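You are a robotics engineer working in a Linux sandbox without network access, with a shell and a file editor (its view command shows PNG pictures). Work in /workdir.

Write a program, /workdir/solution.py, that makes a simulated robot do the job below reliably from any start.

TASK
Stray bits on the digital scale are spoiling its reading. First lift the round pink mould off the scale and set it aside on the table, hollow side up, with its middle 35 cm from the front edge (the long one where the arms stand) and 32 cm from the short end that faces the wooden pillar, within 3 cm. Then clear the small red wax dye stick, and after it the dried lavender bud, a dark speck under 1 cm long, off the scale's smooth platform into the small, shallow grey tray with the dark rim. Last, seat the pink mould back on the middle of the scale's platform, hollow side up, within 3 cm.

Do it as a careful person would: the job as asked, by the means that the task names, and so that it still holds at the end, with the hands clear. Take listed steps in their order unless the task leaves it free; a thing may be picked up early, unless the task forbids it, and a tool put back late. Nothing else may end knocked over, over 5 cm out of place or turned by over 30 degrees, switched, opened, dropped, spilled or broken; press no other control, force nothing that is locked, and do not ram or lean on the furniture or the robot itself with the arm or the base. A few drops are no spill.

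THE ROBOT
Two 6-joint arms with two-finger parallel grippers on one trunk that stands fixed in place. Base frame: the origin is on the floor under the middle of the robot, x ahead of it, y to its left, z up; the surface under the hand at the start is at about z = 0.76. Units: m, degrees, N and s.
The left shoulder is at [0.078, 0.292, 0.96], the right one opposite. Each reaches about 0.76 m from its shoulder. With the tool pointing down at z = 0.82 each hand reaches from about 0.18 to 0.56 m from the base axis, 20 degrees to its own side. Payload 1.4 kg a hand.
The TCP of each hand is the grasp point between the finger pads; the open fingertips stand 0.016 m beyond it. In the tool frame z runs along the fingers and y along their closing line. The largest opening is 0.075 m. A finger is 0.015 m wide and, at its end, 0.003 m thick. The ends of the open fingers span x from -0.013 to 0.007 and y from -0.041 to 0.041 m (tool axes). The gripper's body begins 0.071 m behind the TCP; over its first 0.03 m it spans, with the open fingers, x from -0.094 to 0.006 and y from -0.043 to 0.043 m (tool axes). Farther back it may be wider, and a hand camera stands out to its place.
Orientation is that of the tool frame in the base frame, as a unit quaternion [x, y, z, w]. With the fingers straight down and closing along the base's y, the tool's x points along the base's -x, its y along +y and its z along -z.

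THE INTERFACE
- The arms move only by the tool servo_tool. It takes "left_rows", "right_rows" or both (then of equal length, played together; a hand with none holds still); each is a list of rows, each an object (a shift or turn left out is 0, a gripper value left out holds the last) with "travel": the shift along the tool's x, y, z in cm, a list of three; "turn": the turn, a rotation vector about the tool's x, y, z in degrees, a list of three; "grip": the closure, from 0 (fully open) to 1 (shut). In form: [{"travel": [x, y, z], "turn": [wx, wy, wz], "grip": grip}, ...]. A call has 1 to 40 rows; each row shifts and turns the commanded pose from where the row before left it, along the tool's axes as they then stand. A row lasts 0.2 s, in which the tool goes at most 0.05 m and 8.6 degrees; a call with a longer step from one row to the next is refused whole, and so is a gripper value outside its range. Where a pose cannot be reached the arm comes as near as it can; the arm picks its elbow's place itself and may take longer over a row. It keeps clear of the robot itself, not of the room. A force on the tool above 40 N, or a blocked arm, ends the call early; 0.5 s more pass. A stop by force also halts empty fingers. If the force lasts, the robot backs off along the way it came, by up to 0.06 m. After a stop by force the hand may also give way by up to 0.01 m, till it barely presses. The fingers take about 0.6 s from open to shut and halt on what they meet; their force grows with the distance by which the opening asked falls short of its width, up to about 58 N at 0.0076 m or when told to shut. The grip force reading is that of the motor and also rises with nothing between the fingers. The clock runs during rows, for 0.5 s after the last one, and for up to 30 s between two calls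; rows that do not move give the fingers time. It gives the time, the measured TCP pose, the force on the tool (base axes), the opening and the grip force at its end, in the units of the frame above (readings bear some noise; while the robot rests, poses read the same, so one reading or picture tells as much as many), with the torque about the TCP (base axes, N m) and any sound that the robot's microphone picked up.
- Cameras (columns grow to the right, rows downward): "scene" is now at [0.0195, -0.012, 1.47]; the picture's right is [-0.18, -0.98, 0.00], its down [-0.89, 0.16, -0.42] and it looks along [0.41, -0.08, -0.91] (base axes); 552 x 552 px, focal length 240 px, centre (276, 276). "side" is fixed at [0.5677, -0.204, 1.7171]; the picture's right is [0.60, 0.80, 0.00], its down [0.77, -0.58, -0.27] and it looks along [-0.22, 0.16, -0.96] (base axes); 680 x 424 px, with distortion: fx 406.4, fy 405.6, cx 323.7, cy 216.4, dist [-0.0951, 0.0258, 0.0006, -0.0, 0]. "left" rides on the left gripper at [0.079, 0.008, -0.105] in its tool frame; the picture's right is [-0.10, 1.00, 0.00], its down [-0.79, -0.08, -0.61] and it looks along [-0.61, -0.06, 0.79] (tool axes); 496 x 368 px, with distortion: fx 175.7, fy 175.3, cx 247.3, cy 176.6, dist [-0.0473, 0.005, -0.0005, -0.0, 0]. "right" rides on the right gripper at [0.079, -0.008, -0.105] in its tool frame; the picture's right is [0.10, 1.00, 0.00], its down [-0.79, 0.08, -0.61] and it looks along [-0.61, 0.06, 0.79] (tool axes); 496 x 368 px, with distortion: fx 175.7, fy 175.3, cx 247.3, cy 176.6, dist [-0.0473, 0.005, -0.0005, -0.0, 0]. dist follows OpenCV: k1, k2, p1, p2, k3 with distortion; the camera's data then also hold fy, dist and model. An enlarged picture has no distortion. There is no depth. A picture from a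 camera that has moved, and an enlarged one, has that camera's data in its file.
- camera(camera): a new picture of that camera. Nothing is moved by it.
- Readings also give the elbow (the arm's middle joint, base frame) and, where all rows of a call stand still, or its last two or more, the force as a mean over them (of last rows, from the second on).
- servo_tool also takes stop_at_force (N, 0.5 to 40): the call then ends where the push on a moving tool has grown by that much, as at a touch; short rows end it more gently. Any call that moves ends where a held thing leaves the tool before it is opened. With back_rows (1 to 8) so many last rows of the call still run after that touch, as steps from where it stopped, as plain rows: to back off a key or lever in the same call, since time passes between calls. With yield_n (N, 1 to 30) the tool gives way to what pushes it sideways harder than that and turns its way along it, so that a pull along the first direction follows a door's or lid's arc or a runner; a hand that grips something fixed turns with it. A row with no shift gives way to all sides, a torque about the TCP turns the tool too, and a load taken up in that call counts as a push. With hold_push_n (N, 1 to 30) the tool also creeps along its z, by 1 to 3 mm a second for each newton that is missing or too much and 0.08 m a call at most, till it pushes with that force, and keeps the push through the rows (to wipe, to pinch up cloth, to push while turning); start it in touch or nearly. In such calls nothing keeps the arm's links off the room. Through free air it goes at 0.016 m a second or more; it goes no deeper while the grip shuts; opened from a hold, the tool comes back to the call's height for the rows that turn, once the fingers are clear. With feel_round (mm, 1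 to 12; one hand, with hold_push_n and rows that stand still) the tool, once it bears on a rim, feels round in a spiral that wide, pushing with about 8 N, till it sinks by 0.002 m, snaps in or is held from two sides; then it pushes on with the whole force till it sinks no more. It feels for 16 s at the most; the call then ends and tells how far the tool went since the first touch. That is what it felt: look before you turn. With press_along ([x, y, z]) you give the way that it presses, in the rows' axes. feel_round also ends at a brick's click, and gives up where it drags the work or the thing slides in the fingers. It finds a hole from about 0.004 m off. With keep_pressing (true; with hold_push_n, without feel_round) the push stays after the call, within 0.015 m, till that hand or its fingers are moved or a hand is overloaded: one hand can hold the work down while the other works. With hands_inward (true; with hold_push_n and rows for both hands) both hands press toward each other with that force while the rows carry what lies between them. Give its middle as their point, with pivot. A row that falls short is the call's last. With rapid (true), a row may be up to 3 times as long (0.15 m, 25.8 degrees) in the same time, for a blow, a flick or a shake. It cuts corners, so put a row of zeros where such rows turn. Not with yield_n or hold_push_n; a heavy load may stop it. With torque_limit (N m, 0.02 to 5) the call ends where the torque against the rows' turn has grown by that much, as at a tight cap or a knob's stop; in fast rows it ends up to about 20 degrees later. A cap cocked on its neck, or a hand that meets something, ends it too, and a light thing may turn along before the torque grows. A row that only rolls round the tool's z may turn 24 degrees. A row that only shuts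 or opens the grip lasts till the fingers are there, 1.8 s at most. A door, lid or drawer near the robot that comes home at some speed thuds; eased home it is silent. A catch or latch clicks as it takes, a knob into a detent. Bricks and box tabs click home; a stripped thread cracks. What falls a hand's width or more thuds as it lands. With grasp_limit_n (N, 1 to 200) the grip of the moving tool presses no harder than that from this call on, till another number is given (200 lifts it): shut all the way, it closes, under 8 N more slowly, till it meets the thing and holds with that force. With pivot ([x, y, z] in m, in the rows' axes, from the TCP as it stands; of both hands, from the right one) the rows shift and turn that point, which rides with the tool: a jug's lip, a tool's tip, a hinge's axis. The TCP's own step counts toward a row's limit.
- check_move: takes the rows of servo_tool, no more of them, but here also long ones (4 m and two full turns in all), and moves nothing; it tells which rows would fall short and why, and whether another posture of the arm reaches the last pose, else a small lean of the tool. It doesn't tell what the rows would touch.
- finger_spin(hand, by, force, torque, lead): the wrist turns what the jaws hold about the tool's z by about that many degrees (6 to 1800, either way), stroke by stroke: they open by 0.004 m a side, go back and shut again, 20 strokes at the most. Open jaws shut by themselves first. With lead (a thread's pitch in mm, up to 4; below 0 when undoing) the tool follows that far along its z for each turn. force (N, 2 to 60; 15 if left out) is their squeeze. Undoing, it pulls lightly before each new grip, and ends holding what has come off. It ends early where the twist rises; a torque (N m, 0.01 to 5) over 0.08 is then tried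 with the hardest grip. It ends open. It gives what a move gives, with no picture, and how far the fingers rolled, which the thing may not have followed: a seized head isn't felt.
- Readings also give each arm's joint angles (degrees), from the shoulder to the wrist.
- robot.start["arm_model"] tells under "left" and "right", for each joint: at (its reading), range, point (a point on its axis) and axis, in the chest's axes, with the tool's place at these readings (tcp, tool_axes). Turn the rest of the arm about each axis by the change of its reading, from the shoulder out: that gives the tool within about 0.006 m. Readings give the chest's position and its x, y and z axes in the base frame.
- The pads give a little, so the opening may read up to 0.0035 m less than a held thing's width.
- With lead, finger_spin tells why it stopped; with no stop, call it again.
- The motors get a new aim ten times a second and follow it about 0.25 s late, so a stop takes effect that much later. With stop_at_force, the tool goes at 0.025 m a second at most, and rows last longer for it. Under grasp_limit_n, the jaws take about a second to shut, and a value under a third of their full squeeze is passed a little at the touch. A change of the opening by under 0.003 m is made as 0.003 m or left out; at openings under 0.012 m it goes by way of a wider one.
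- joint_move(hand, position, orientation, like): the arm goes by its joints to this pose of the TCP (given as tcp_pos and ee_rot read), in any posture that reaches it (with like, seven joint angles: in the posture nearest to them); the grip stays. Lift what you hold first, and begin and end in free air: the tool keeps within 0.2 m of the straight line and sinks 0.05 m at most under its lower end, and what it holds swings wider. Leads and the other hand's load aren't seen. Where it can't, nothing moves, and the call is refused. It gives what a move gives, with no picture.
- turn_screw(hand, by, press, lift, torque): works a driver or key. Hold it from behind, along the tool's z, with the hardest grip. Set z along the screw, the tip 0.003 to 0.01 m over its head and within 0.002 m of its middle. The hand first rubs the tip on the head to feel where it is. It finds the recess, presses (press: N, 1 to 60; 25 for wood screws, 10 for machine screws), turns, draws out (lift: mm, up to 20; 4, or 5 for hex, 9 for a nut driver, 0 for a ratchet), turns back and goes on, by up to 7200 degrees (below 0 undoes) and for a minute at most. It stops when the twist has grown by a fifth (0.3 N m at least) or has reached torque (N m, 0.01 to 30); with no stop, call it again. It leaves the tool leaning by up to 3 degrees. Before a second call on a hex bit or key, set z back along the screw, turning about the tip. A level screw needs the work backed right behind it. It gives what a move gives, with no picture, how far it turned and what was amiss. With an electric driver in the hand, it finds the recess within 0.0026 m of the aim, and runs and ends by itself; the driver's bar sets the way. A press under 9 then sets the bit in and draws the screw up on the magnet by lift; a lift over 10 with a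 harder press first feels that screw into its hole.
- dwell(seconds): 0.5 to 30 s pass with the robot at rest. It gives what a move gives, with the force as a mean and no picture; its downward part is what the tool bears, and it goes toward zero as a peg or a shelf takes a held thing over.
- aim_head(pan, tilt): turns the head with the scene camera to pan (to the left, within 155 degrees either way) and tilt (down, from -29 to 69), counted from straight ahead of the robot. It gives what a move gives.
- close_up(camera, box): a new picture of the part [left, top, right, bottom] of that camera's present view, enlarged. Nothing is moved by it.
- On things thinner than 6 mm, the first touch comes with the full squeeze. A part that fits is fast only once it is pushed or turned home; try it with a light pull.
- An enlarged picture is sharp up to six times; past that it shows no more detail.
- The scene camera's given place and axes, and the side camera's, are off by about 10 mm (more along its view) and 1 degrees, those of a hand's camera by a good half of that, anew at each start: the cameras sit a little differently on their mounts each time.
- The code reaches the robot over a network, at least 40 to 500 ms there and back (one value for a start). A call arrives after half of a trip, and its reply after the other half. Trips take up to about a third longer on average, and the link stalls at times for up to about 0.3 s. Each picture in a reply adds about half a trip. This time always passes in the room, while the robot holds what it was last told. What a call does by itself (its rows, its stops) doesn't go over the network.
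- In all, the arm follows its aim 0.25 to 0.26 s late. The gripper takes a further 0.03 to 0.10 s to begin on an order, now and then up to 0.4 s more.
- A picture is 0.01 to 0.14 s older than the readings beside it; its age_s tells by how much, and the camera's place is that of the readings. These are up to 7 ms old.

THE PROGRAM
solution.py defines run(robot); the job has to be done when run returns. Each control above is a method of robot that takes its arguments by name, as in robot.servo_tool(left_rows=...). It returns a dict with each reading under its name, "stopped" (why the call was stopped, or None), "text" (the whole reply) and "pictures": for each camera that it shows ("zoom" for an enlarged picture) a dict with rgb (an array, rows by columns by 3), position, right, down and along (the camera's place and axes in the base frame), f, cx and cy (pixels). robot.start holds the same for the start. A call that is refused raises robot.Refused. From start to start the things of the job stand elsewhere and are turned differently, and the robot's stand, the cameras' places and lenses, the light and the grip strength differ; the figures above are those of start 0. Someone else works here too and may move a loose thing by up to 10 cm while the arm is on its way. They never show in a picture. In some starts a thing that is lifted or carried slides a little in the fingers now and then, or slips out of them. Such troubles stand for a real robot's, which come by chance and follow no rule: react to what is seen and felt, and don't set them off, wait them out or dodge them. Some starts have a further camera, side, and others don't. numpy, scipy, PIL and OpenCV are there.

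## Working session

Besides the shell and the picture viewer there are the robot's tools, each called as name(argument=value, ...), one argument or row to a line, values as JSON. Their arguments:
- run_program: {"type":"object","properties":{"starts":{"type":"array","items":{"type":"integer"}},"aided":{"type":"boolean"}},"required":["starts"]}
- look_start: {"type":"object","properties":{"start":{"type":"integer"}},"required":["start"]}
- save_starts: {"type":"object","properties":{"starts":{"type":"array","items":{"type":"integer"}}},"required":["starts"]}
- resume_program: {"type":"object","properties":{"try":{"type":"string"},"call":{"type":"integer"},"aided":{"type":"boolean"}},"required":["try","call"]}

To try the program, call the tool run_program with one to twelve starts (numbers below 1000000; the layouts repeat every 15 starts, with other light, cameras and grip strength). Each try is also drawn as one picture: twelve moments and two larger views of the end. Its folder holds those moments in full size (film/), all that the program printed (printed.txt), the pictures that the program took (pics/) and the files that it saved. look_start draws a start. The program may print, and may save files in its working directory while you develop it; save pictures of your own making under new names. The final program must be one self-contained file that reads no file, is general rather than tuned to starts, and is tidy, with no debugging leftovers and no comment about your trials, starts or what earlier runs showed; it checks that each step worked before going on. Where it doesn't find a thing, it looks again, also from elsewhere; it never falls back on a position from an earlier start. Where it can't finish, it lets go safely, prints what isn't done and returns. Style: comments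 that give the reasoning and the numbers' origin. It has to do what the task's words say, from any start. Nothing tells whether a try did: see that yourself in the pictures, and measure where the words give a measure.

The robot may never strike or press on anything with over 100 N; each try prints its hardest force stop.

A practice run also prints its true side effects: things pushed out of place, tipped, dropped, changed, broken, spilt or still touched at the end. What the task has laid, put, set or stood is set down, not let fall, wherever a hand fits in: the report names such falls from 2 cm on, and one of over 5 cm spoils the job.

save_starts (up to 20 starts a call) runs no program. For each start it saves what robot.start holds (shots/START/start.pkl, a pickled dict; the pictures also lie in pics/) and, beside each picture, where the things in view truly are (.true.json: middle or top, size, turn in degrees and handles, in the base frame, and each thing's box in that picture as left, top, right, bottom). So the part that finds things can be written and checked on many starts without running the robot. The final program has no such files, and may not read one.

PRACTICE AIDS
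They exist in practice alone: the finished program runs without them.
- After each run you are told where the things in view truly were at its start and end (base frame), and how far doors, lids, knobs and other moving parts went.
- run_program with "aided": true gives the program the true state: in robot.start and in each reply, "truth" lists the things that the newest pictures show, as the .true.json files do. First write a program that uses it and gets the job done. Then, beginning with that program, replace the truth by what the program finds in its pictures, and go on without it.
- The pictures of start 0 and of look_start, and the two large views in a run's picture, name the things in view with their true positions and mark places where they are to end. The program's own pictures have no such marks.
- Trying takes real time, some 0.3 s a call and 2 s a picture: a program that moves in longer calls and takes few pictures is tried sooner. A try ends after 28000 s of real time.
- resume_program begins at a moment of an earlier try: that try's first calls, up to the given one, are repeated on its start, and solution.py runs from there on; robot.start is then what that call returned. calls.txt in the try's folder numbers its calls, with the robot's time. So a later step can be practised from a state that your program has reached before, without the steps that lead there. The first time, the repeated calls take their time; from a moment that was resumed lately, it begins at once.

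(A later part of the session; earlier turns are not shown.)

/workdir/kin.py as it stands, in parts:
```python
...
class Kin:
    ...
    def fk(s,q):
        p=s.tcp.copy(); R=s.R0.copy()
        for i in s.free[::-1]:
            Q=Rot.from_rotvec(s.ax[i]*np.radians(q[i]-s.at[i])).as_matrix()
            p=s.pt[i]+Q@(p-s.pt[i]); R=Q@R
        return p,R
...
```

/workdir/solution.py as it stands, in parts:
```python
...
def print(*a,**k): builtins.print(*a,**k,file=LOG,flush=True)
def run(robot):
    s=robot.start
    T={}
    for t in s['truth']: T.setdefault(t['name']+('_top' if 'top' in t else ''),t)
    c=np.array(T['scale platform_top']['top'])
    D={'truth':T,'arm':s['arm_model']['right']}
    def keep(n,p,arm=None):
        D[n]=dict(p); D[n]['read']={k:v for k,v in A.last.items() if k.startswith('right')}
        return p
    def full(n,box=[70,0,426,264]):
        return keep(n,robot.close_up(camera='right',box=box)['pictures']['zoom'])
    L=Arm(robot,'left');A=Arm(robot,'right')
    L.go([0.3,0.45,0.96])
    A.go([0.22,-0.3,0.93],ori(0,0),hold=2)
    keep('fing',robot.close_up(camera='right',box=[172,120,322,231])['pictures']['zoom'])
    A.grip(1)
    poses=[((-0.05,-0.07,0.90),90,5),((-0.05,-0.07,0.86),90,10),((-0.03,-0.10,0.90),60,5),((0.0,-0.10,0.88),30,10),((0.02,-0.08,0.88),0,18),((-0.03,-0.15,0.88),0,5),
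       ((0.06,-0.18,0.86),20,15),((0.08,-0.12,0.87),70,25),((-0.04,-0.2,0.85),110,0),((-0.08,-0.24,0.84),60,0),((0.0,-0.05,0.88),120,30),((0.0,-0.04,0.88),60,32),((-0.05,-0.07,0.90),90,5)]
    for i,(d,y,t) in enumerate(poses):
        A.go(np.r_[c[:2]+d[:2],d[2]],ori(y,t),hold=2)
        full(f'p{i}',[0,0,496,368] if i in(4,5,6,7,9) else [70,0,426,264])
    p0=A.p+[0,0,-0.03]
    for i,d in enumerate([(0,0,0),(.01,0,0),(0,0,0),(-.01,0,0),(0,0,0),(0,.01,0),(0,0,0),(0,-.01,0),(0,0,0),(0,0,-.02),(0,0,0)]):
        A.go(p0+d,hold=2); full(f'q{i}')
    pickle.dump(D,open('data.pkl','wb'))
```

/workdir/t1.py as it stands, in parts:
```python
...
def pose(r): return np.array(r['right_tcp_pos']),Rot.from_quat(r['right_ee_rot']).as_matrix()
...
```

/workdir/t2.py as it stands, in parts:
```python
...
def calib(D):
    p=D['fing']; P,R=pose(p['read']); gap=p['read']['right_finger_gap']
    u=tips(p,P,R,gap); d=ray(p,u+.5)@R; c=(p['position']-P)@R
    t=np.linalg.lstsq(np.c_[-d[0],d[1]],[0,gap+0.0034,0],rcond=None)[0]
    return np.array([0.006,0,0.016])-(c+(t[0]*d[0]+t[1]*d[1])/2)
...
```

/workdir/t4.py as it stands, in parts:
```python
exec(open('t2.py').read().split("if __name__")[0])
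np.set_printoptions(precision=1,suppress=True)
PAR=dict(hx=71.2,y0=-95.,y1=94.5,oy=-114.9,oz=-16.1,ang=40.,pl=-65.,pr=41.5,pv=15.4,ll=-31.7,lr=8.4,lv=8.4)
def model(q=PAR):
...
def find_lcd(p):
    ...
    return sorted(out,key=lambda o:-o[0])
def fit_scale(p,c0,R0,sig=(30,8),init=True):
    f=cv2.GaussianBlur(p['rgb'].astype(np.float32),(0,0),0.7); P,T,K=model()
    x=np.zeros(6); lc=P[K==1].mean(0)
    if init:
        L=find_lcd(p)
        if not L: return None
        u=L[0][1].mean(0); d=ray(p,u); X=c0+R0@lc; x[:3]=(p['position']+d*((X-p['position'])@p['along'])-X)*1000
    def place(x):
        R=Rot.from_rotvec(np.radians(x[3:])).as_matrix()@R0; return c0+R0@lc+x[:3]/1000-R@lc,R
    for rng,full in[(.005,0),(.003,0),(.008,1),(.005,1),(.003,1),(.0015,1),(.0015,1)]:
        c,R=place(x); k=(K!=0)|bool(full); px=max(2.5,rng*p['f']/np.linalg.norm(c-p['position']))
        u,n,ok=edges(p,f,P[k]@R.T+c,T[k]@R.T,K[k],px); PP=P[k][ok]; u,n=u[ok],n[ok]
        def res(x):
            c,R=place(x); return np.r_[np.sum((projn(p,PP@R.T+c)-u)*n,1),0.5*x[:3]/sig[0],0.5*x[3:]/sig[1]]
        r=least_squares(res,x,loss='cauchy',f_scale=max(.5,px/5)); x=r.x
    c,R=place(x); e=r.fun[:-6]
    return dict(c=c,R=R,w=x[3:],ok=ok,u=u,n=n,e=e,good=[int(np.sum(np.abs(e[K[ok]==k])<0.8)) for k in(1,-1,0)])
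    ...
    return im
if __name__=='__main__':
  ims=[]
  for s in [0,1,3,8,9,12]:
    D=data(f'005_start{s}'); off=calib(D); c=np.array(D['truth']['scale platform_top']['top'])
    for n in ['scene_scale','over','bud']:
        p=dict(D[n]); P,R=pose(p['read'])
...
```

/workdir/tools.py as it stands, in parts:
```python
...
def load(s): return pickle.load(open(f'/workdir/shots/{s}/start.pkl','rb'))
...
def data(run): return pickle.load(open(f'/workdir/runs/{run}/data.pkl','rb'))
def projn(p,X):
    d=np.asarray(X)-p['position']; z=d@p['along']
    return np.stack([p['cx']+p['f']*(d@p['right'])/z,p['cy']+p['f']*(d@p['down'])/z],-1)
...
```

run_program(
  starts=[0,1,8],
  aided=true,
)

```text
start 0: the program ran to its end; ended at 80 s after 52 calls; force stops 0; side effects: none; picture: runs/006_start0/film.png
truly, at the start (base frame, m): seven-petal silicone mould middle [0.4, 0.158, 0.812], turned -90.0 degrees; white desk top top [0.39, -0.2, 0.76], turned -90.0 degrees; wax dye stick middle [0.425, 0.063, 0.807], turned -90.0 degrees; small weighing tray top [0.415, -0.13, 0.763], turned -131.0 degrees; scale platform top [0.4, 0.118, 0.801], turned -90.0 degrees; digital scale middle [0.4, 0.102, 0.78], turned 0.0 degrees; tare button middle [0.35, 0.004, 0.783], slid to -0.0 (shut 0.0, open 0.002); scale power button middle [0.456, 0.005, 0.784], slid to -0.0 (shut 0.0, open 0.002); small weighing tray middle [0.415, -0.13, 0.766], turned -131.0 degrees; steel tray middle [0.625, 0.235, 0.769], turned -90.0 degrees; lockable drawer middle [0.344, -0.017, 0.64], slid to 0.0 (shut 0.0, open 0.33); large fresh five-petal wax flower middle [0.65, 0.285, 0.778], turned -90.0 degrees; five-petal silicone mould middle [0.65, 0.285, 0.777], turned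 -90.0 degrees; wax rose middle [0.55, 0.415, 0.775], turned -90.0 degrees; wax dye stick middle [0.693, 0.053, 0.77], turned -87.0 degrees; blue hand fan rotor middle [0.659, -0.165, 0.803], turned to 0.0 degrees (shut 0.0, open 360.0)
truly, at the end (base frame, m): seven-petal silicone mould middle [0.4, 0.158, 0.812], turned -90.0 degrees; white desk top top [0.39, -0.2, 0.76], turned -90.0 degrees; wax dye stick middle [0.425, 0.063, 0.807], turned -90.0 degrees; small weighing tray top [0.415, -0.13, 0.763], turned -131.0 degrees; dried lavender bud middle [0.41, 0.099, 0.802], turned -93.0 degrees; scale platform top [0.4, 0.118, 0.801], turned -90.0 degrees; tare button middle [0.35, 0.004, 0.783], slid to -0.0 (shut 0.0, open 0.002); digital scale middle [0.4, 0.102, 0.78], turned 0.0 degrees; scale power button middle [0.456, 0.005, 0.784], slid to -0.0 (shut 0.0, open 0.002); small weighing tray middle [0.415, -0.13, 0.766], turned -131.0 degrees; wax rose middle [0.55, 0.415, 0.775], turned -90.0 degrees; wax blossom middle [0.485, 0.661, 0.767], turned -95.0 degrees; steel tray middle [0.625, 0.235, 0.769], turned -90.0 degrees; modelling tool middle [0.669, -0.029, 0.77], turned -84.0 degrees; wax pumpkin middle [0.482, 0.699, 0.771], turned -102.0 degrees; wax dye stick middle [0.693, 0.053, 0.77], turned -87.0 degrees
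truly, parts that move: tare button slides from 0 (shut) to 2 (open) mm: -0 at the start, -0 to -0 on the way, -0 at the end; scale power button slides from 0 (shut) to 2 (open) mm: -0 at the start, -0 to -0 on the way, -0 at the end; lockable drawer slides from 0 (shut) to 330 (open) mm: 0 at the start, 0 to 0 on the way, 0 at the end; blue hand fan rotor turns from 0 (shut) to 360 (open) degrees: 0 at the start, 0 to 0 on the way, 0 at the end

start 1: the program ran to its end; ended at 59 s after 52 calls; force stops 0; side effects: none; picture: runs/006_start1/film.png
truly, at the start (base frame, m): seven-petal silicone mould middle [0.35, 0.108, 0.812], turned -90.0 degrees; white desk top top [0.34, -0.25, 0.76], turned -90.0 degrees; wax dye stick middle [0.375, 0.013, 0.807], turned -90.0 degrees; small weighing tray top [0.258, -0.11, 0.763], turned -86.0 degrees; scale platform top [0.35, 0.068, 0.801], turned -90.0 degrees; scale power button middle [0.406, -0.045, 0.784], slid to -0.0 (shut 0.0, open 0.002); tare button middle [0.3, -0.046, 0.783], slid to -0.0 (shut 0.0, open 0.002); small weighing tray middle [0.258, -0.11, 0.766], turned -86.0 degrees; digital scale middle [0.35, 0.052, 0.78], turned 0.0 degrees; blue hand fan middle [0.611, -0.254, 0.792], turned -87.0 degrees; blue hand fan button middle [0.611, -0.263, 0.808], slid to -0.0 (shut 0.0, open 0.002); black hand fan rotor middle [0.662, -0.209, 0.844], turned to 0.0 degrees (shut 0.0, open 360.0); modelling tool middle [0.619, -0.079, 0.77], turned -84.0 degrees; black hand fan button middle [0.652, -0.252, 0.829], slid to -0.0 (shut 0.0, open 0.002); black hand fan middle [0.651, -0.258, 0.831], turned -103.0 degrees; slotted basket middle [0.631, -0.288, 0.795], turned -90.0 degrees
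truly, at the end (base frame, m): seven-petal silicone mould middle [0.35, 0.108, 0.812], turned -90.0 degrees; white desk top top [0.34, -0.25, 0.76], turned -90.0 degrees; wax dye stick middle [0.375, 0.013, 0.807], turned -90.0 degrees; small weighing tray top [0.258, -0.11, 0.763], turned -86.0 degrees; dried lavender bud middle [0.31, 0.018, 0.802], turned -90.0 degrees; scale platform top [0.35, 0.068, 0.801], turned -90.0 degrees; tare button middle [0.3, -0.046, 0.783], slid to -0.0 (shut 0.0, open 0.002); digital scale middle [0.35, 0.052, 0.78], turned 0.0 degrees; scale power button middle [0.406, -0.045, 0.784], slid to -0.0 (shut 0.0, open 0.002); small weighing tray middle [0.258, -0.11, 0.766], turned -86.0 degrees; wax rose middle [0.5, 0.365, 0.775], turned -90.0 degrees; wax blossom middle [0.435, 0.611, 0.767], turned -95.0 degrees; wax pumpkin middle [0.432, 0.649, 0.771], turned -102.0 degrees; wax star middle [0.486, 0.606, 0.765], turned -93.0 degrees; modelling tool middle [0.619, -0.079, 0.77], turned -84.0 degrees; wax daisy middle [0.436, 0.691, 0.765], turned -84.0 degrees
truly, parts that move: scale power button slides from 0 (shut) to 2 (open) mm: -0 at the start, -0 to -0 on the way, -0 at the end; tare button slides from 0 (shut) to 2 (open) mm: -0 at the start, -0 to -0 on the way, -0 at the end; blue hand fan button slides from 0 (shut) to 2 (open) mm: -0 at the start, -0 to -0 on the way, -0 at the end; black hand fan rotor turns from 0 (shut) to 360 (open) degrees: 0 at the start, 0 to 0 on the way, 0 at the end; black hand fan button slides from 0 (shut) to 2 (open) mm: -0 at the start, -0 to -0 on the way, -0 at the end

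start 8: the program ran to its end; ended at 63 s after 52 calls; force stops 0; side effects: none; picture: runs/006_start8/film.png
truly, at the start (base frame, m): seven-petal silicone mould middle [0.45, 0.058, 0.812], turned -90.0 degrees; white desk top top [0.44, -0.3, 0.76], turned -90.0 degrees; wax dye stick middle [0.475, -0.037, 0.807], turned -90.0 degrees; small weighing tray top [0.475, -0.217, 0.763], turned 143.0 degrees; scale platform top [0.45, 0.018, 0.801], turned -90.0 degrees; tare button middle [0.4, -0.096, 0.783], slid to -0.0 (shut 0.0, open 0.002); small weighing tray middle [0.475, -0.217, 0.766], turned 143.0 degrees; scale power button middle [0.506, -0.095, 0.784], slid to -0.0 (shut 0.0, open 0.002); digital scale middle [0.45, 0.002, 0.78], turned 0.0 degrees; lockable drawer middle [0.394, -0.117, 0.64], slid to 0.0 (shut 0.0, open 0.33); wax blossom middle [0.535, 0.561, 0.767], turned -95.0 degrees; wax pumpkin middle [0.532, 0.599, 0.771], turned -102.0 degrees; wax rose middle [0.6, 0.315, 0.775], turned -90.0 degrees; wax star middle [0.586, 0.556, 0.765], turned -93.0 degrees; wax daisy middle [0.536, 0.641, 0.765], turned -84.0 degrees; wax medallion middle [0.587, 0.61, 0.766], turned -99.0 degrees
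truly, at the end (base frame, m): seven-petal silicone mould middle [0.45, 0.058, 0.812], turned -90.0 degrees; white desk top top [0.44, -0.3, 0.76], turned -90.0 degrees; wax dye stick middle [0.475, -0.037, 0.807], turned -90.0 degrees; small weighing tray top [0.475, -0.217, 0.763], turned 143.0 degrees; dried lavender bud middle [0.41, -0.032, 0.802], turned -90.0 degrees; scale platform top [0.45, 0.018, 0.801], turned -90.0 degrees; tare button middle [0.4, -0.096, 0.783], slid to -0.0 (shut 0.0, open 0.002); digital scale middle [0.45, 0.002, 0.78], turned 0.0 degrees; scale power button middle [0.506, -0.095, 0.784], slid to -0.0 (shut 0.0, open 0.002); small weighing tray middle [0.475, -0.217, 0.766], turned 143.0 degrees; lockable drawer middle [0.394, -0.117, 0.64], slid to 0.0 (shut 0.0, open 0.33); wax blossom middle [0.535, 0.561, 0.767], turned -95.0 degrees; wax pumpkin middle [0.532, 0.599, 0.771], turned -102.0 degrees; steel tray middle [0.675, 0.135, 0.769], turned -90.0 degrees; modelling tool middle [0.719, -0.129, 0.77], turned -84.0 degrees; wax dye stick middle [0.743, -0.047, 0.77], turned -87.0 degrees
truly, parts that move: tare button slides from 0 (shut) to 2 (open) mm: -0 at the start, -0 to -0 on the way, -0 at the end; scale power button slides from 0 (shut) to 2 (open) mm: -0 at the start, -0 to -0 on the way, -0 at the end; lockable drawer slides from 0 (shut) to 330 (open) mm: 0 at the start, 0 to 0 on the way, 0 at the end; blue hand fan rotor turns from 0 (shut) to 360 (open) degrees: 0 at the start, 0 to 0 on the way, 0 at the end
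```

View /workdir/v/a.png

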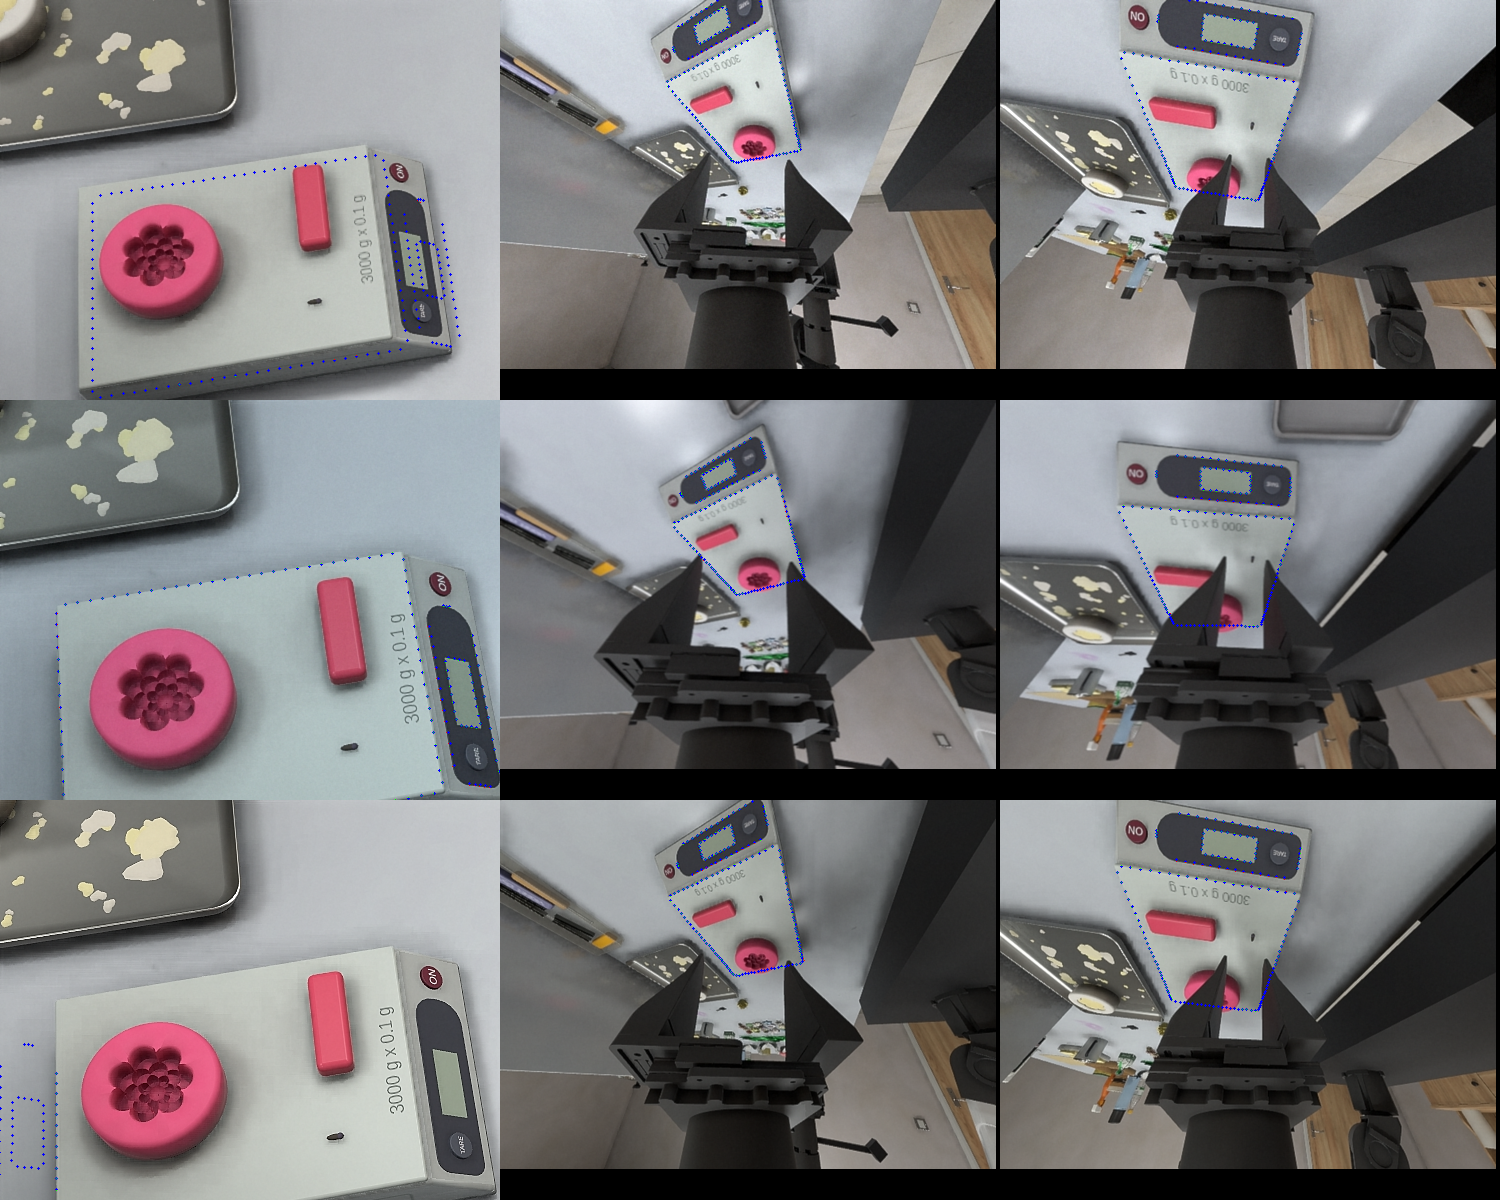

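```bash
cd /workdir; python3 - <<'E'
s=open('t4.py').read()
s=s.replace("def fit_scale(p,c0,R0,sig=(30,8),init=True):\n","""def fit_scale(p,c0,R0,sig=(30,8)):
    P,T,K=model(); want=cv2.contourArea(cv2.convexHull(projn(p,P[K==1]@R0.T+c0).astype(np.float32))); best=None
    for L in [l for l in find_lcd(p) if 0.5<l[2]/want<2][:6]:
        r=fit_scale1(p,c0,R0,sig,[L])
        if best is None or sum(r['good'])>sum(best['good']): best=r
        if sum(r['good'])>90: break
    return best
def fit_scale1(p,c0,R0,sig,L,init=True):
""").replace("        L=find_lcd(p)\n","").replace("PAR=dict","PAR=dict")
open('t4.py','w').write(s)
E
cat > t5.py <<'E'
exec(open('t4.py').read().split("if __name__")[0])
def allviews():
  V=[]
  for run in [f'005_start{s}' for s in [0,1,3,8,9,12]]+[f'006_start{s}' for s in [0,1,8]]:
    D=data(run); off=calib(D); c=np.array(D['truth']['scale platform_top']['top'])
    for n in D:
        if n not in('scene_scale','over','over_z','bud') and n[0] not in 'pq': continue
        p=dict(D[n]); P,R=pose(p['read'])
        if n[:5]!='scene': p['position']=p['position']+R@off
        r=fit_scale(p,c,np.eye(3),(30,1.5) if n[0]=='s' else (30,8))
        if r and sum(r['good'])>60: V.append((run,n,p,c,r))
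        else: print('fail',run,n,r and r['good'])
  return V
if __name__=='__main__':
  for it in range(2):
    V=allviews(); keys=list(PAR); W=[v for v in V if v[1][0]!='q']
    # Gauss-Newton with numeric jacobian
    x=np.r_[[PAR[k] for k in keys],np.zeros(6*len(W))]; nk=len(keys)
    def res(i,q,y):
        run,n,p,c,r=W[i]; P=model(dict(zip(keys,q)))[0][r['ok']]
        R=Rot.from_rotvec(np.radians(y[3:])).as_matrix()@r['R']
        return np.sum((projn(p,P@R.T+r['c']+y[:3]/1000)-r['u'])*r['n'],1)
    for g in range(4):
        H=np.zeros((len(x),len(x))); b=np.zeros(len(x))
        for i in range(len(W)):
            idx=np.r_[np.arange(nk),nk+6*i+np.arange(6)]; z=x[idx]; e=res(i,z[:nk],z[nk:])
            J=np.array([(res(i,(z+d)[:nk],(z+d)[nk:])-e)/1e-3 for d in 1e-3*np.eye(nk+6)]).T; w=1/(1+(e/.5)**2)
            H[np.ix_(idx,idx)]+=J.T@(J*w[:,None]); b[idx]+=J.T@(e*w)
        # gauge: platform 190 long, centred
        for k,val in(('y0',-95),('y1',95)):
            j=keys.index(k); H[j,j]+=1e6; b[j]+=1e6*(x[j]-val)
        x-=np.linalg.solve(H+1e-3*np.eye(len(x)),b)
    PAR.update(zip(keys,x[:nk])); print({k:round(float(v),2) for k,v in PAR.items()})
  V=allviews()
  for run,n,p,c,r in V:
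    if n[0] in 'so' or run=='006_start1': print(run,n,(r['c']-c)*1000,r['w'],r['good'])
  pickle.dump((PAR,V),open('V.pkl','wb'))
E
python3 t5.py
```

```text
Traceback (most recent call last):
  File "/workdir/t5.py", line 1, in <module>
    exec(open('t4.py').read().split("if __name__")[0])
    ~~~~^^^^^^^^^^^^^^^^^^^^^^^^^^^^^^^^^^^^^^^^^^^^^^
  File "<string>", line 1
    exec(open('t2.py').read().split("
                                    ^
SyntaxError: unterminated string literal (detected at line 1)
```

```bash
cd /workdir; sed -i '1s/.*/from t2 import */' t4.py; sed -i '1s/.*/from t4 import */' t5.py; time python3 t5.py
```

```text
fail 005_start0 over_z None
fail 005_start3 over_z None
fail 005_start8 over_z None
fail 005_start9 over_z None
fail 005_start12 over_z None
fail 006_start0 p9 [6, 4, 9]
fail 006_start0 p10 None
fail 006_start0 p11 None
fail 006_start1 p9 [10, 8, 3]
fail 006_start1 p11 None
fail 006_start8 p9 [1, 1, 11]
fail 006_start8 p11 None
{'hx': 71.68, 'y0': -95.0, 'y1': 95.0, 'oy': -114.25, 'oz': -16.87, 'ang': 40.15, 'pl': -66.11, 'pr': 41.53, 'pv': 15.87, 'll': -32.35, 'lr': 8.17, 'lv': 8.73}
fail 005_start0 over_z None
fail 005_start3 over_z None
fail 005_start8 over_z None
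fail 005_start9 over_z None
fail 005_start12 over_z None
fail 006_start0 p9 [4, 1, 10]
fail 006_start0 p10 None
fail 006_start0 p11 None
fail 006_start1 p9 [8, 5, 27]
fail 006_start1 p11 None
fail 006_start8 p9 [8, 2, 24]
fail 006_start8 p11 None
{'hx': 71.7, 'y0': -95.0, 'y1': 95.0, 'oy': -114.21, 'oz': -16.96, 'ang': 39.96, 'pl': -66.14, 'pr': 41.62, 'pv': 15.88, 'll': -32.35, 'lr': 8.22, 'lv': 8.74}
fail 005_start0 over_z None
fail 005_start3 over_z None
fail 005_start8 over_z None
fail 005_start9 over_z None
fail 005_start12 over_z None
fail 006_start0 p9 [5, 1, 15]
fail 006_start0 p10 None
fail 006_start0 p11 None
fail 006_start1 p9 [5, 7, 29]
fail 006_start1 p11 None
fail 006_start8 p9 [3, 1, 12]
fail 006_start8 p11 None
005_start0 scene_scale [12.1 10.2 -6.2] [ 0.1 -0.5  0.4] [24, 36, 96]
005_start0 over [ -3.8 -24.  -12.1] [-3.3  5.4 -1.3] [24, 26, 80]
005_start1 scene_scale [-12.    2.1  -7.8] [0.2 0.7 0.5] [15, 36, 94]
005_start1 over [ 3.3 20.2 12.9] [ 3.7 -3.1 -0.3] [24, 36, 73]
005_start1 over_z [ 3.1 20.  12.5] [ 3.5 -3.2 -0.3] [24, 25, 74]
005_start3 scene_scale [-9.5  4.7 -3.6] [0.2 0.8 0.7] [13, 36, 96]
005_start3 over [-3.6 -5.6 -2.5] [-0.1  2.4 -1.9] [24, 35, 78]
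005_start8 scene_scale [-13.6   8.2   4.9] [-0.2  0.3  0.8] [16, 36, 93]
005_start8 over [ -5.2 -15.   -7.5] [-0.5  4.6 -5.2] [24, 34, 81]
005_start9 scene_scale [ -9.  -21.2   7.3] [-1.2 -0.1 -0.7] [19, 36, 96]
005_start9 over [1.8 2.7 2.7] [ 0.9  0.5 -4.3] [24, 36, 80]
005_start12 scene_scale [ -1.    9.1 -14.8] [-0.1  0.6 -0.6] [16, 36, 94]
005_start12 over [ 4.1  1.6 -0.7] [-1.1 -0.7 -0.9] [24, 36, 82]
006_start1 p0 [ 0.3 19.9 11. ] [ 3.6 -2.9  0.1] [24, 36, 66]
006_start1 p1 [ 0.3 16.9 12.2] [ 3.7 -3.3 -0.4] [24, 36, 60]
006_start1 p2 [ 5.  15.7 10.3] [ 3.  -3.6 -0.4] [24, 36, 64]
006_start1 p3 [ 6.  14.7  7.8] [ 2.5 -3.9 -0.6] [24, 36, 69]
006_start1 p4 [ 4.1 17.   8.1] [ 2.3 -4.2 -0.4] [24, 31, 66]
006_start1 p5 [ 5.4 11.9  7.9] [ 1.9 -4.2 -0.3] [24, 36, 80]
006_start1 p6 [ 7.2 10.3  3.4] [ 1.5 -4.4 -0.7] [24, 36, 53]
006_start1 p7 [ 4.2 14.8  5. ] [ 2.2 -4.2 -0.5] [24, 36, 78]
006_start1 p8 [ 0.7 13.6  9.9] [ 1.1 -3.9 -0.5] [24, 26, 38]
006_start1 p10 [ 0.6 17.1  7.2] [ 3.  -3.2 -0.2] [24, 30, 73]
006_start1 p12 [ 0.9 19.6 11.2] [ 3.5 -3.3  0. ] [24, 36, 65]
006_start1 q0 [-0.6 18.8 11.1] [ 3.7 -3.2  0.1] [24, 36, 64]
006_start1 q1 [ 0.9 16.6 10.4] [ 3.5 -3.3 -0.3] [24, 36, 64]
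006_start1 q2 [-1.  18.2 11.5] [ 3.5 -3.4 -0.1] [24, 36, 61]
006_start1 q3 [-1.4 18.5 12.2] [ 3.7 -3.2  0. ] [24, 36, 58]
006_start1 q4 [ 0.8 16.9 11.1] [ 3.5 -3.2 -0.3] [24, 36, 61]
006_start1 q5 [-1.5 18.7 10.9] [ 3.6 -3.1 -0. ] [24, 36, 64]
006_start1 q6 [ 0.5 17.1 11.5] [ 3.6 -3.3 -0.3] [24, 36, 60]
006_start1 q7 [ 1.  16.8 12. ] [ 3.6 -3.3 -0.3] [24, 36, 59]
006_start1 q8 [-1.2 18.6 11.3] [ 3.5 -3.2 -0. ] [24, 36, 62]
006_start1 q9 [-2.2 18.1 10.9] [ 3.6 -3.3 -0.1] [24, 36, 60]
006_start1 q10 [-1.4 17.9 11.4] [ 3.5 -3.4 -0.1] [24, 36, 59]
real	1m23.306s
user	1m18.276s
sys	0m1.494s
```

```bash
cd /workdir; cat > t6.py <<'E'
from t4 import *
from kin import Kin
PAR,V=pickle.load(open('V.pkl','rb'))
def jac(K,q):
    # columns: [dp at tip; rotation] per degree
    p,R=K.fk(q); tip=p+R@[0.006,0,0.016]; J=[]
    for i in K.free:
        qq=q.copy(); qq[i]+=0.01; p2,R2=K.fk(qq)
        J.append(np.r_[(p2+R2@[0.006,0,0.016]-tip)*1000,np.degrees(Rot.from_matrix(R2@R.T).as_rotvec())]/0.01)
    return np.array(J).T
for s in [0,1,8]:
    K=Kin(load(s)['arm_model']['right']); A=[];B=[];N=[]
    for run,n,p,c,r in V:
        if not run.endswith(f'start{s}') or n[0] in 's' or (n[0]=='q' and n not in('q0','q1')): continue
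        P,R=pose(p['read']); tip=P+R@[0.006,0,0.016]; q=np.array(p['read']['right_joint angles'])
        true=c+r['R'].T@(tip-r['c']); b=np.r_[(true-tip)*1000,-r['w']]
        J=jac(K,q)
        A.append(np.c_[J,np.r_[np.zeros((3,3)),R],np.r_[R,np.zeros((3,3))],np.r_[np.eye(3),np.zeros((3,3))]]); B.append(b); N.append(n)
    A=np.array(A);B=np.array(B)
    sig=np.r_[[2]*6,[.6]*3,[1]*3,[3]*3]; w=1/np.array([1,1,1,.2,.2,.2])
    def solve(idx):
        a=(A[idx]*w[None,:,None]).reshape(-1,A.shape[2]); return np.linalg.solve(a.T@a+np.diag(1/sig**2),a.T@(B[idx]*w).ravel())
    x=solve(np.arange(len(A))); x1=solve([N.index('p0')]); print('start',s,x,'\n one',x1)
    for a,b,n in zip(A,B,N): print(' ',n,b,'all',b-a@x,'one',b-a@x1)
E
python3 t6.py
```

```text
start 0 [  1.1  -0.7   0.3  -4.7   1.4  -0.8   0.3  -0.8   0.1   0.8  -0.5  -1.1
 -16.6   0.8  -1.1] 
 one [ 2.4 -1.2  0.7 -4.3  1.3  0.9  0.9 -0.7 -0.   0.4  0.4  0.3 -3.5 -2.9
 -2.7]
  over [-5.2 17.3  6.9  3.3 -5.4  1.3] all [ 0.5 -0.7  0.2 -0.2 -0.2  0.1] one [-0.4 -3.5  1.2  0.1 -0.4  0.4]
  bud [-3.8 19.1  4.4  3.8 -4.7  1.4] all [ 1.4 -0.8 -0.2 -0.3 -0.  -0.1] one [ 1.  -2.4  0.4  0.   0.   0.2]
  p0 [-4.8 20.2  2.2  3.8 -5.   1.4] all [ 0.4  0.8 -0.9 -0.2 -0.3 -0.3] one [-0.4 -0.3 -0.3  0.1 -0.1 -0. ]
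  p1 [-5.8 20.8  3.5  3.7 -4.9  1.7] all [-0.9  1.4 -0.3 -0.3 -0.2  0.1] one [-1.7  0.2  0.4 -0.  -0.1  0.4]
  p2 [-5.7 18.4  3.   3.6 -5.   1.9] all [-1.6  0.9  0.8  0.3  0.3  0.3] one [-3.3 -1.8  1.4  0.8  0.4  0.6]
  p3 [-5.1 16.8  4.8  3.  -5.2  1.8] all [-1.  -0.1  0.9  0.5  0.5  0.3] one [-3.7 -4.5  1.6  1.   0.3  0.6]
  p4 [-4.9 14.7  6.1  2.7 -4.9  1.4] all [ 0.6 -3.1 -0.4  0.7  0.6  0.1] one [-3.2 -8.   0.3  0.9  0.2  0.4]
  p5 [-3.6 19.4 -1.5  0.4 -6.9  1.1] all [-0.5  4.3 -3.  -1.4 -1.3 -0.5] one [-5.2  0.6 -2.1 -0.8 -1.6 -0.2]
  p6 [-2.  12.8  6.9  1.8 -5.8  1.6] all [-1.1 -1.2  1.3  0.5  0.2  0.3] one [-5.8 -7.6  2.2  0.8 -0.1  0.6]
  p7 [ 0.1 11.2  9.9  2.1 -5.8  1.2] all [ 1.4 -3.8  1.6 -0.2  0.1  0.2] one [-0.3 -9.9  2.4 -0.  -0.4  0.5]
  p8 [-0.9 16.9  4.4  4.2 -4.6  1.8] all [-0.3 -0.2  1.5  0.9  0.2  0.1] one [-3.5 -0.9  2.7  0.9  0.5  0.3]
  p12 [-5.4 20.   2.1  3.9 -4.9  1.4] all [-0.1  0.6 -0.8 -0.1 -0.2 -0.2] one [-0.9 -0.5 -0.3  0.2  0.   0. ]
  q0 [-4.7 20.3  2.5  3.9 -4.7  1.4] all [ 0.5  0.7 -0.6 -0.1 -0.  -0.2] one [-0.2 -0.5 -0.1  0.2  0.2  0.1]
  q1 [-6.2 20.8  2.7  3.9 -4.6  1.8] all [-1.2  1.3 -0.3 -0.1  0.1  0.1] one [-2.  -0.1  0.2  0.2  0.3  0.4]
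start 1 [-0.6  1.4 -1.4  4.3 -0.8 -0.5 -0.   0.5 -0.2  1.   0.5 -0.4 10.6 -2.1
 -0.8] 
 one [-1.5  1.4 -0.7  3.3 -0.2 -1.3 -0.5  0.4 -0.  -0.1 -0.2 -0.2  2.1  1.2
  1.7]
  over [  1.8 -15.   -6.1  -3.7   3.1   0.3] all [-0.7 -0.6 -0.9 -0.4 -0.3 -0.1] one [-1.4  0.5 -0.4 -0.4  0.2  0.3]
  over_z [  2.  -15.   -5.9  -3.5   3.2   0.3] all [-0.5 -0.7 -0.7 -0.3 -0.2 -0.1] one [-1.2  0.5 -0.2 -0.3  0.2  0.3]
  bud [  4.3 -17.2  -3.9  -3.8   3.3   0.2] all [ 1.2 -1.7  0.2 -0.4  0.2 -0.1] one [ 1.  -1.1  0.7 -0.3  0.5  0.2]
  p0 [  3.5 -14.9  -2.8  -3.6   2.9  -0.1] all [ 0.4  0.3 -0.6 -0.2 -0.2 -0.3] one [ 0.2  0.1  0.2 -0.   0.1  0. ]
  p1 [  2.1 -15.2  -3.6  -3.7   3.3   0.4] all [-0.9 -0.1 -0.5 -0.3  0.1  0.1] one [-0.7  0.2  0.1 -0.2  0.5  0.5]
  p2 [  0.3 -12.1  -1.8  -3.    3.6   0.4] all [-1.   1.9 -0.6 -0.  -0.1  0.1] one [-1.   3.1  0.5 -0.1  0.2  0.4]
  p3 [ -0.6 -12.   -2.4  -2.5   3.9   0.6] all [-0.9  1.   0.8  0.1 -0.1  0.3] one [-0.7  4.   1.7  0.   0.4  0.6]
  p4 [  0.7 -14.6  -5.4  -2.3   4.2   0.4] all [ 0.2 -1.7  0.   0.3  0.   0. ] one [0.7 2.5 0.5 0.3 0.7 0.4]
  p5 [ -0.6 -10.2   0.2  -1.9   4.2   0.3] all [ 0.   0.5  0.8  0.  -0.2  0. ] one [ 1.9  4.2  2.  -0.1  0.5  0.3]
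  p6 [-1.8 -8.7 -2.2 -1.5  4.4  0.7] all [ 0.   1.6  2.3  0.2 -0.2  0.3] one [2.4 6.5 2.8 0.3 0.3 0.7]
  p7 [  0.6 -12.1  -5.5  -2.2   4.2   0.5] all [ 1.  -0.4  1.9 -0.1  0.2  0.1] one [1.9 3.2 2.3 0.2 0.7 0.5]
  p8 [  2.9 -13.5  -3.3  -1.1   3.9   0.5] all [ 1.9 -1.2 -2.3  1.6  0.3  0.3] one [ 5.2 -0.4 -2.   2.   0.5  0.7]
  p10 [  2.8 -14.   -3.9  -3.    3.2   0.2] all [ 0.6 -0.7  1.1 -0.5 -0.  -0. ] one [ 1.   0.1  2.  -0.2  0.5  0.2]
  p12 [  3.4 -14.9  -2.8  -3.5   3.3  -0. ] all [ 0.3  0.3 -0.8 -0.1  0.1 -0.3] one [0.1 0.1 0.1 0.  0.4 0.1]
  q0 [  3.4 -15.5  -2.7  -3.7   3.2  -0.1] all [ 0.2 -0.2 -0.4 -0.2  0.  -0.3] one [ 0.2 -0.1  0.4 -0.1  0.3  0. ]
  q1 [  2.3 -13.8  -2.6  -3.5   3.3   0.3] all [-0.7  1.4 -0.4 -0.1  0.1  0. ] one [-0.7  1.6  0.5  0.   0.4  0.3]
start 8 [  0.4   0.6  -1.6  -1.8   1.3  -4.6   0.1  -1.   -0.8   0.8   1.2  -0.9
 -14.6   7.   -0.8] 
 one [ 2.1 -0.8  0.4 -2.4  0.8 -3.   0.4 -0.3 -0.3  0.1  0.1  0.1 -1.2 -1.2
 -1.2]
  over [ 1.1 11.6  4.9  0.5 -4.6  5.2] all [ 0.4 -0.9  1.2 -0.   0.4  0.1] one [ 0.4 -2.9  0.7 -0.  -0.5  0.3]
  bud [ 1.3 14.9  3.1  1.2 -4.2  5.3] all [-0.3  0.   0.7 -0.5 -0.2 -0.2] one [-0.  -1.5 -0.3 -0.2 -0.5  0.1]
  p0 [ 1.5 15.4  2.5  1.4 -3.5  5.3] all [ 0.3  1.   0.2 -0.3  0.1 -0.3] one [-0.1 -0.1 -0.1  0.  -0.   0. ]
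  p1 [ 0.4 16.   3.3  1.3 -3.9  5.6] all [-1.6  1.3  0.9 -0.4  0.   0.1] one [-1.6  0.3  0.4 -0.1 -0.3  0.4]
  p2 [ 0.1 13.5  2.4  1.2 -3.7  5.8] all [-0.9  1.6  0.8  0.2  0.4  0.2] one [-2.6 -0.6  0.2  0.5 -0.1  0.5]
  p3 [-0.9 10.1  3.3  0.8 -3.7  5.8] all [-0.8 -0.4  1.3  1.   0.8  0.4] one [-2.8 -3.8  0.2  0.8 -0.1  0.7]
  p4 [-1.9 10.  -3.3 -2.2 -4.7  5.2] all [-0.  -0.8 -6.7 -0.7 -0.6  0. ] one [-1.9 -4.5 -7.9 -1.6 -1.6  0.3]
  p5 [-1.  12.3 -2.8 -2.1 -5.4  4.7] all [-0.7  3.4 -3.7 -1.4 -1.4 -0.9] one [-3.8  1.  -4.3 -1.8 -2.3 -0.6]
  p6 [ 0.3  5.3  4.6 -0.6 -3.9  5.7] all [-0.2 -2.2  1.8  0.9  0.6  0.5] one [-4.8 -8.4  0.4  0.4 -0.3  0.7]
  p7 [ 3.4  5.5  6.2 -0.8 -5.5  4.9] all [ 1.6 -3.6  3.  -0.7  0.   0. ] one [ -1.  -11.    0.9  -0.7  -0.9   0.2]
  p8 [ 6.   9.2  1.5  3.8 -2.7  6.4] all [ 1.5 -3.6 -1.7  2.7  0.2  0.6] one [-1.2 -5.5 -1.1  2.8  0.6  1. ]
  p10 [ 3.1 13.1  2.4  1.5 -6.2  5. ] all [ 1.6 -0.1  1.9 -0.9 -1.3  0. ] one [ 1.9 -4.1 -0.5 -0.3 -1.7  0.3]
  p12 [ 1.1 15.8  2.2  1.6 -3.5  5.3] all [-0.   1.2 -0.1 -0.1  0.1 -0.3] one [-0.4  0.2 -0.4  0.2 -0.1  0. ]
  q0 [ 0.6 16.3  2.4  1.5 -3.5  5.5] all [-0.8  1.5  0.2 -0.2  0.1 -0.2] one [-1.1  0.5 -0.3  0.1 -0.1  0.2]
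  q1 [-0.3 16.8  2.3  1.4 -3.4  5.7] all [-1.7  2.1  0.3 -0.3  0.2  0. ] one [-2.1  0.8 -0.4  0.   0.   0.4]
```

```bash
cd /workdir; cat > t7.py <<'E'
from t4 import *
from kin import Kin
import re
np.set_printoptions(precision=2,suppress=True,linewidth=150)
def jac(K,q):
    p,R=K.fk(q); J=[]
    for i in K.free:
        qq=q.copy(); qq[i]+=0.01; p2,R2=K.fk(qq)
        J.append(np.r_[(p2-p)*1000,np.degrees(Rot.from_matrix(R2@R.T).as_rotvec())]/0.01)
    return np.array(J).T
for s in [0,8]:
    D=data(f'006_start{s}'); K=Kin(D['arm']); L=open(f'runs/006_start{s}/log.txt').read().splitlines()[3:]
    q0=None
    for n,l in zip([k for k in D if k[0] in 'pq'],L):
        g=re.findall(r'\[([^\]]*)\]',l); e=np.r_[np.array(g[1].split(),float),np.array(g[2].split(),float)]
        q=np.array(D[n]['read']['right_joint angles']); lag=-np.linalg.solve(jac(K,q),e)
        if q0 is not None: print(n,np.round((q-q0)[K.free],1),lag)
        q0=q
E
python3 t7.py
```

```text
p1 [ -0.6  -2.5  15.6 -15.7  -3.   -0.6] [-0.2  -0.86  0.22 -0.14 -0.3  -0.26]
p2 [ -4.8   1.  -12.2  13.1   4.1  24.4] [-0.09  0.87 -1.15  0.64  0.66  0.35]
p3 [-3.8  0.8  2.3 -8.1  3.6 25.8] [-0.25  0.41  0.36 -0.28  0.45  0.38]
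p4 [ 0.9  0.4 -0.3 -3.5 10.1 29.9] [ 0.19  0.72 -0.56  0.13  0.46  0.4 ]
p5 [-5.3 -9.9 18.5  1.  -8.4 -3.6] [-0.25 -0.59  0.23  0.39 -0.44 -0.32]
p6 [ -7.6   4.8  -4.8 -11.   -0.6 -27.7] [-0.2   0.08  0.55 -0.35 -0.2  -0.47]
p7 [  2.2   4.1  -8.8  -1.2 -17.3 -44.3] [ 0.17  0.59 -0.1  -0.15 -0.21 -0.51]
p8 [  8.8 -15.7  32.6   3.8  13.8 -34.2] [ 0.44 -0.85  0.44  0.52  0.57  0.04]
p9 [-4.3 -5.3 10.6 -4.8  0.5 44.7] [-0.11 -0.43 -0.02  0.22  0.18  0.59]
p10 [  4.3  25.6 -53.8  20.4 -29.  -53. ] [ 0.29  0.98 -0.79  0.44 -0.18  0.01]
p11 [  4.6 -13.8  28.7 -37.8  21.9  64.5] [ 0.19 -1.1   0.74 -0.58  0.23  0.21]
p12 [  5.7  11.1 -29.2  44.3   3.8 -25.8] [ 0.28  0.02  0.87 -0.76  0.33 -0.14]
q0 [ 0.   0.2  5.7 -6.4  0.   0. ] [ 0.23  0.27  1.15 -0.72  0.4  -0.2 ]
q1 [-0.6  2.1 -2.6  1.2  0.  -0.9] [-0.11  0.11  0.29 -0.27  0.33 -0.23]
q2 [ 0.4 -0.5  3.  -1.4  0.   0.4] [ 0.47 -1.31  0.77 -0.43  0.42  0.45]
q3 [ 1.1 -1.9  3.1 -1.5  0.   1. ] [ 0.29 -1.15  0.68 -0.3   0.34  0.38]
q4 [-0.4  0.3 -2.1  1.1  0.  -0.4] [-0.23  0.13  0.01 -0.29  0.36 -0.25]
q5 [ 0.3  1.9 -4.3  1.9  0.   0.3] [ 0.22  0.64 -0.06 -0.32  0.48  0.29]
q6 [-0.3 -0.5  3.3 -1.4  0.  -0.3] [-0.21 -1.25  0.91 -0.73  0.42 -0.23]
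q7 [-0.8 -2.7  4.5 -1.9  0.  -0.6] [-0.17 -0.81  0.4  -0.52  0.38 -0.4 ]
q8 [ 0.3  0.5 -3.2  1.1  0.   0.2] [ 0.22  1.12 -0.63  0.25  0.35  0.19]
q9 [ 0.   1.1  2.  -3.2  0.   0. ] [ 0.23  0.55  0.84 -0.57  0.41  0.2 ]
q10 [ 0.1  0.1 -2.2  3.3  0.   0. ] [ 0.21 -0.21 -0.28  0.1   0.35  0.29]
p1 [ -1.   -0.1  10.2 -12.3  -3.8  -1.2] [-0.04 -0.51  0.65 -0.52 -0.21 -0.12]
p2 [ -4.6   1.9 -12.9  12.    5.   24.5] [-0.06  0.78 -0.61  0.22  0.48  0.41]
p3 [-3.6  2.7 -0.9 -7.6  2.1 26.4] [-0.27  0.56  0.49 -0.35  0.43  0.06]
p4 [ 0.9 -0.2  1.9 -6.6  8.9 30.2] [ 0.35  0.11 -0.04 -0.2   0.78  0.25]
p5 [-7.  -6.2 11.6  5.6 -6.  -5.7] [-0.08 -0.54 -0.4   0.81 -0.31 -0.45]
p6 [ -6.1   8.1 -10.9  -7.3  -2.8 -25.9] [-0.24  0.26  0.16 -0.82 -0.11 -0.53]
p7 [  2.7   4.5  -9.8   2.8 -18.  -44.3] [ 0.27  0.29  0.57 -0.56 -0.31 -0.48]
p8 [  5.2 -19.7  39.3  -2.   17.8 -37.6] [ 0.23 -0.97  0.73 -0.22  0.66 -0.36]
p9 [-5.7 -3.3  7.4 -4.   0.4 43.1] [-0.25 -0.62  0.39 -0.43  0.23  0.45]
p10 [  9.2  23.6 -50.1  25.9 -29.5 -49.8] [ 0.38  0.71 -0.11 -0.04 -0.15 -0.14]
p11 [  3.8 -16.7  32.8 -44.5  15.3  67.2] [ 0.13 -0.81  0.25 -0.21  0.29 -0.01]
p12 [  6.6   5.6 -18.8  37.9  10.2 -26.2] [ 0.08  0.69 -0.27  0.07  0.5  -0.75]
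q0 [ 0.   1.3  4.  -5.4  0.  -0.2] [ 0.2   0.35  0.97 -0.77  0.59 -0.54]
q1 [-0.5  1.9 -2.3  0.8  0.  -0.7] [-0.26  0.44 -0.05 -0.16  0.33 -0.69]
q2 [ 0.3 -0.2  1.9 -0.8  0.   0.1] [ 0.29 -1.15  1.04 -0.58  0.43  0.07]
q3 [ 0.9 -1.7  3.  -1.2  0.   0.8] [ 0.23 -1.37  1.26 -0.66  0.51  0.21]
q4 [-0.4  0.2 -1.4  0.3  0.  -0.2] [-0.25  0.19 -0.3   0.13  0.38 -0.68]
q5 [ 0.4  1.  -2.6  0.8  0.   0.5] [ 0.4   0.78 -0.43  0.38  0.56 -0.04]
q6 [-0.4  0.   1.6 -0.3  0.  -0.5] [-0.22 -0.69  0.56 -0.22  0.43 -0.64]
q7 [-1.3 -1.2  2.4 -0.6  0.  -1.1] [ 0.07 -0.92  0.58 -0.48  0.52 -0.45]
q8 [ 0.7  0.  -1.4  0.4  0.   0.5] [ 0.44  0.4  -0.33 -0.12  0.42  0.01]
q9 [ 0.2  0.5  2.4 -3.7  0.   0.1] [ 0.16  1.15 -0.12 -0.14  0.44 -0.17]
q10 [ 0.   0.  -2.2  3.4  0.   0. ] [ 0.15 -0.06 -0.65  0.31  0.45 -0.07]
```

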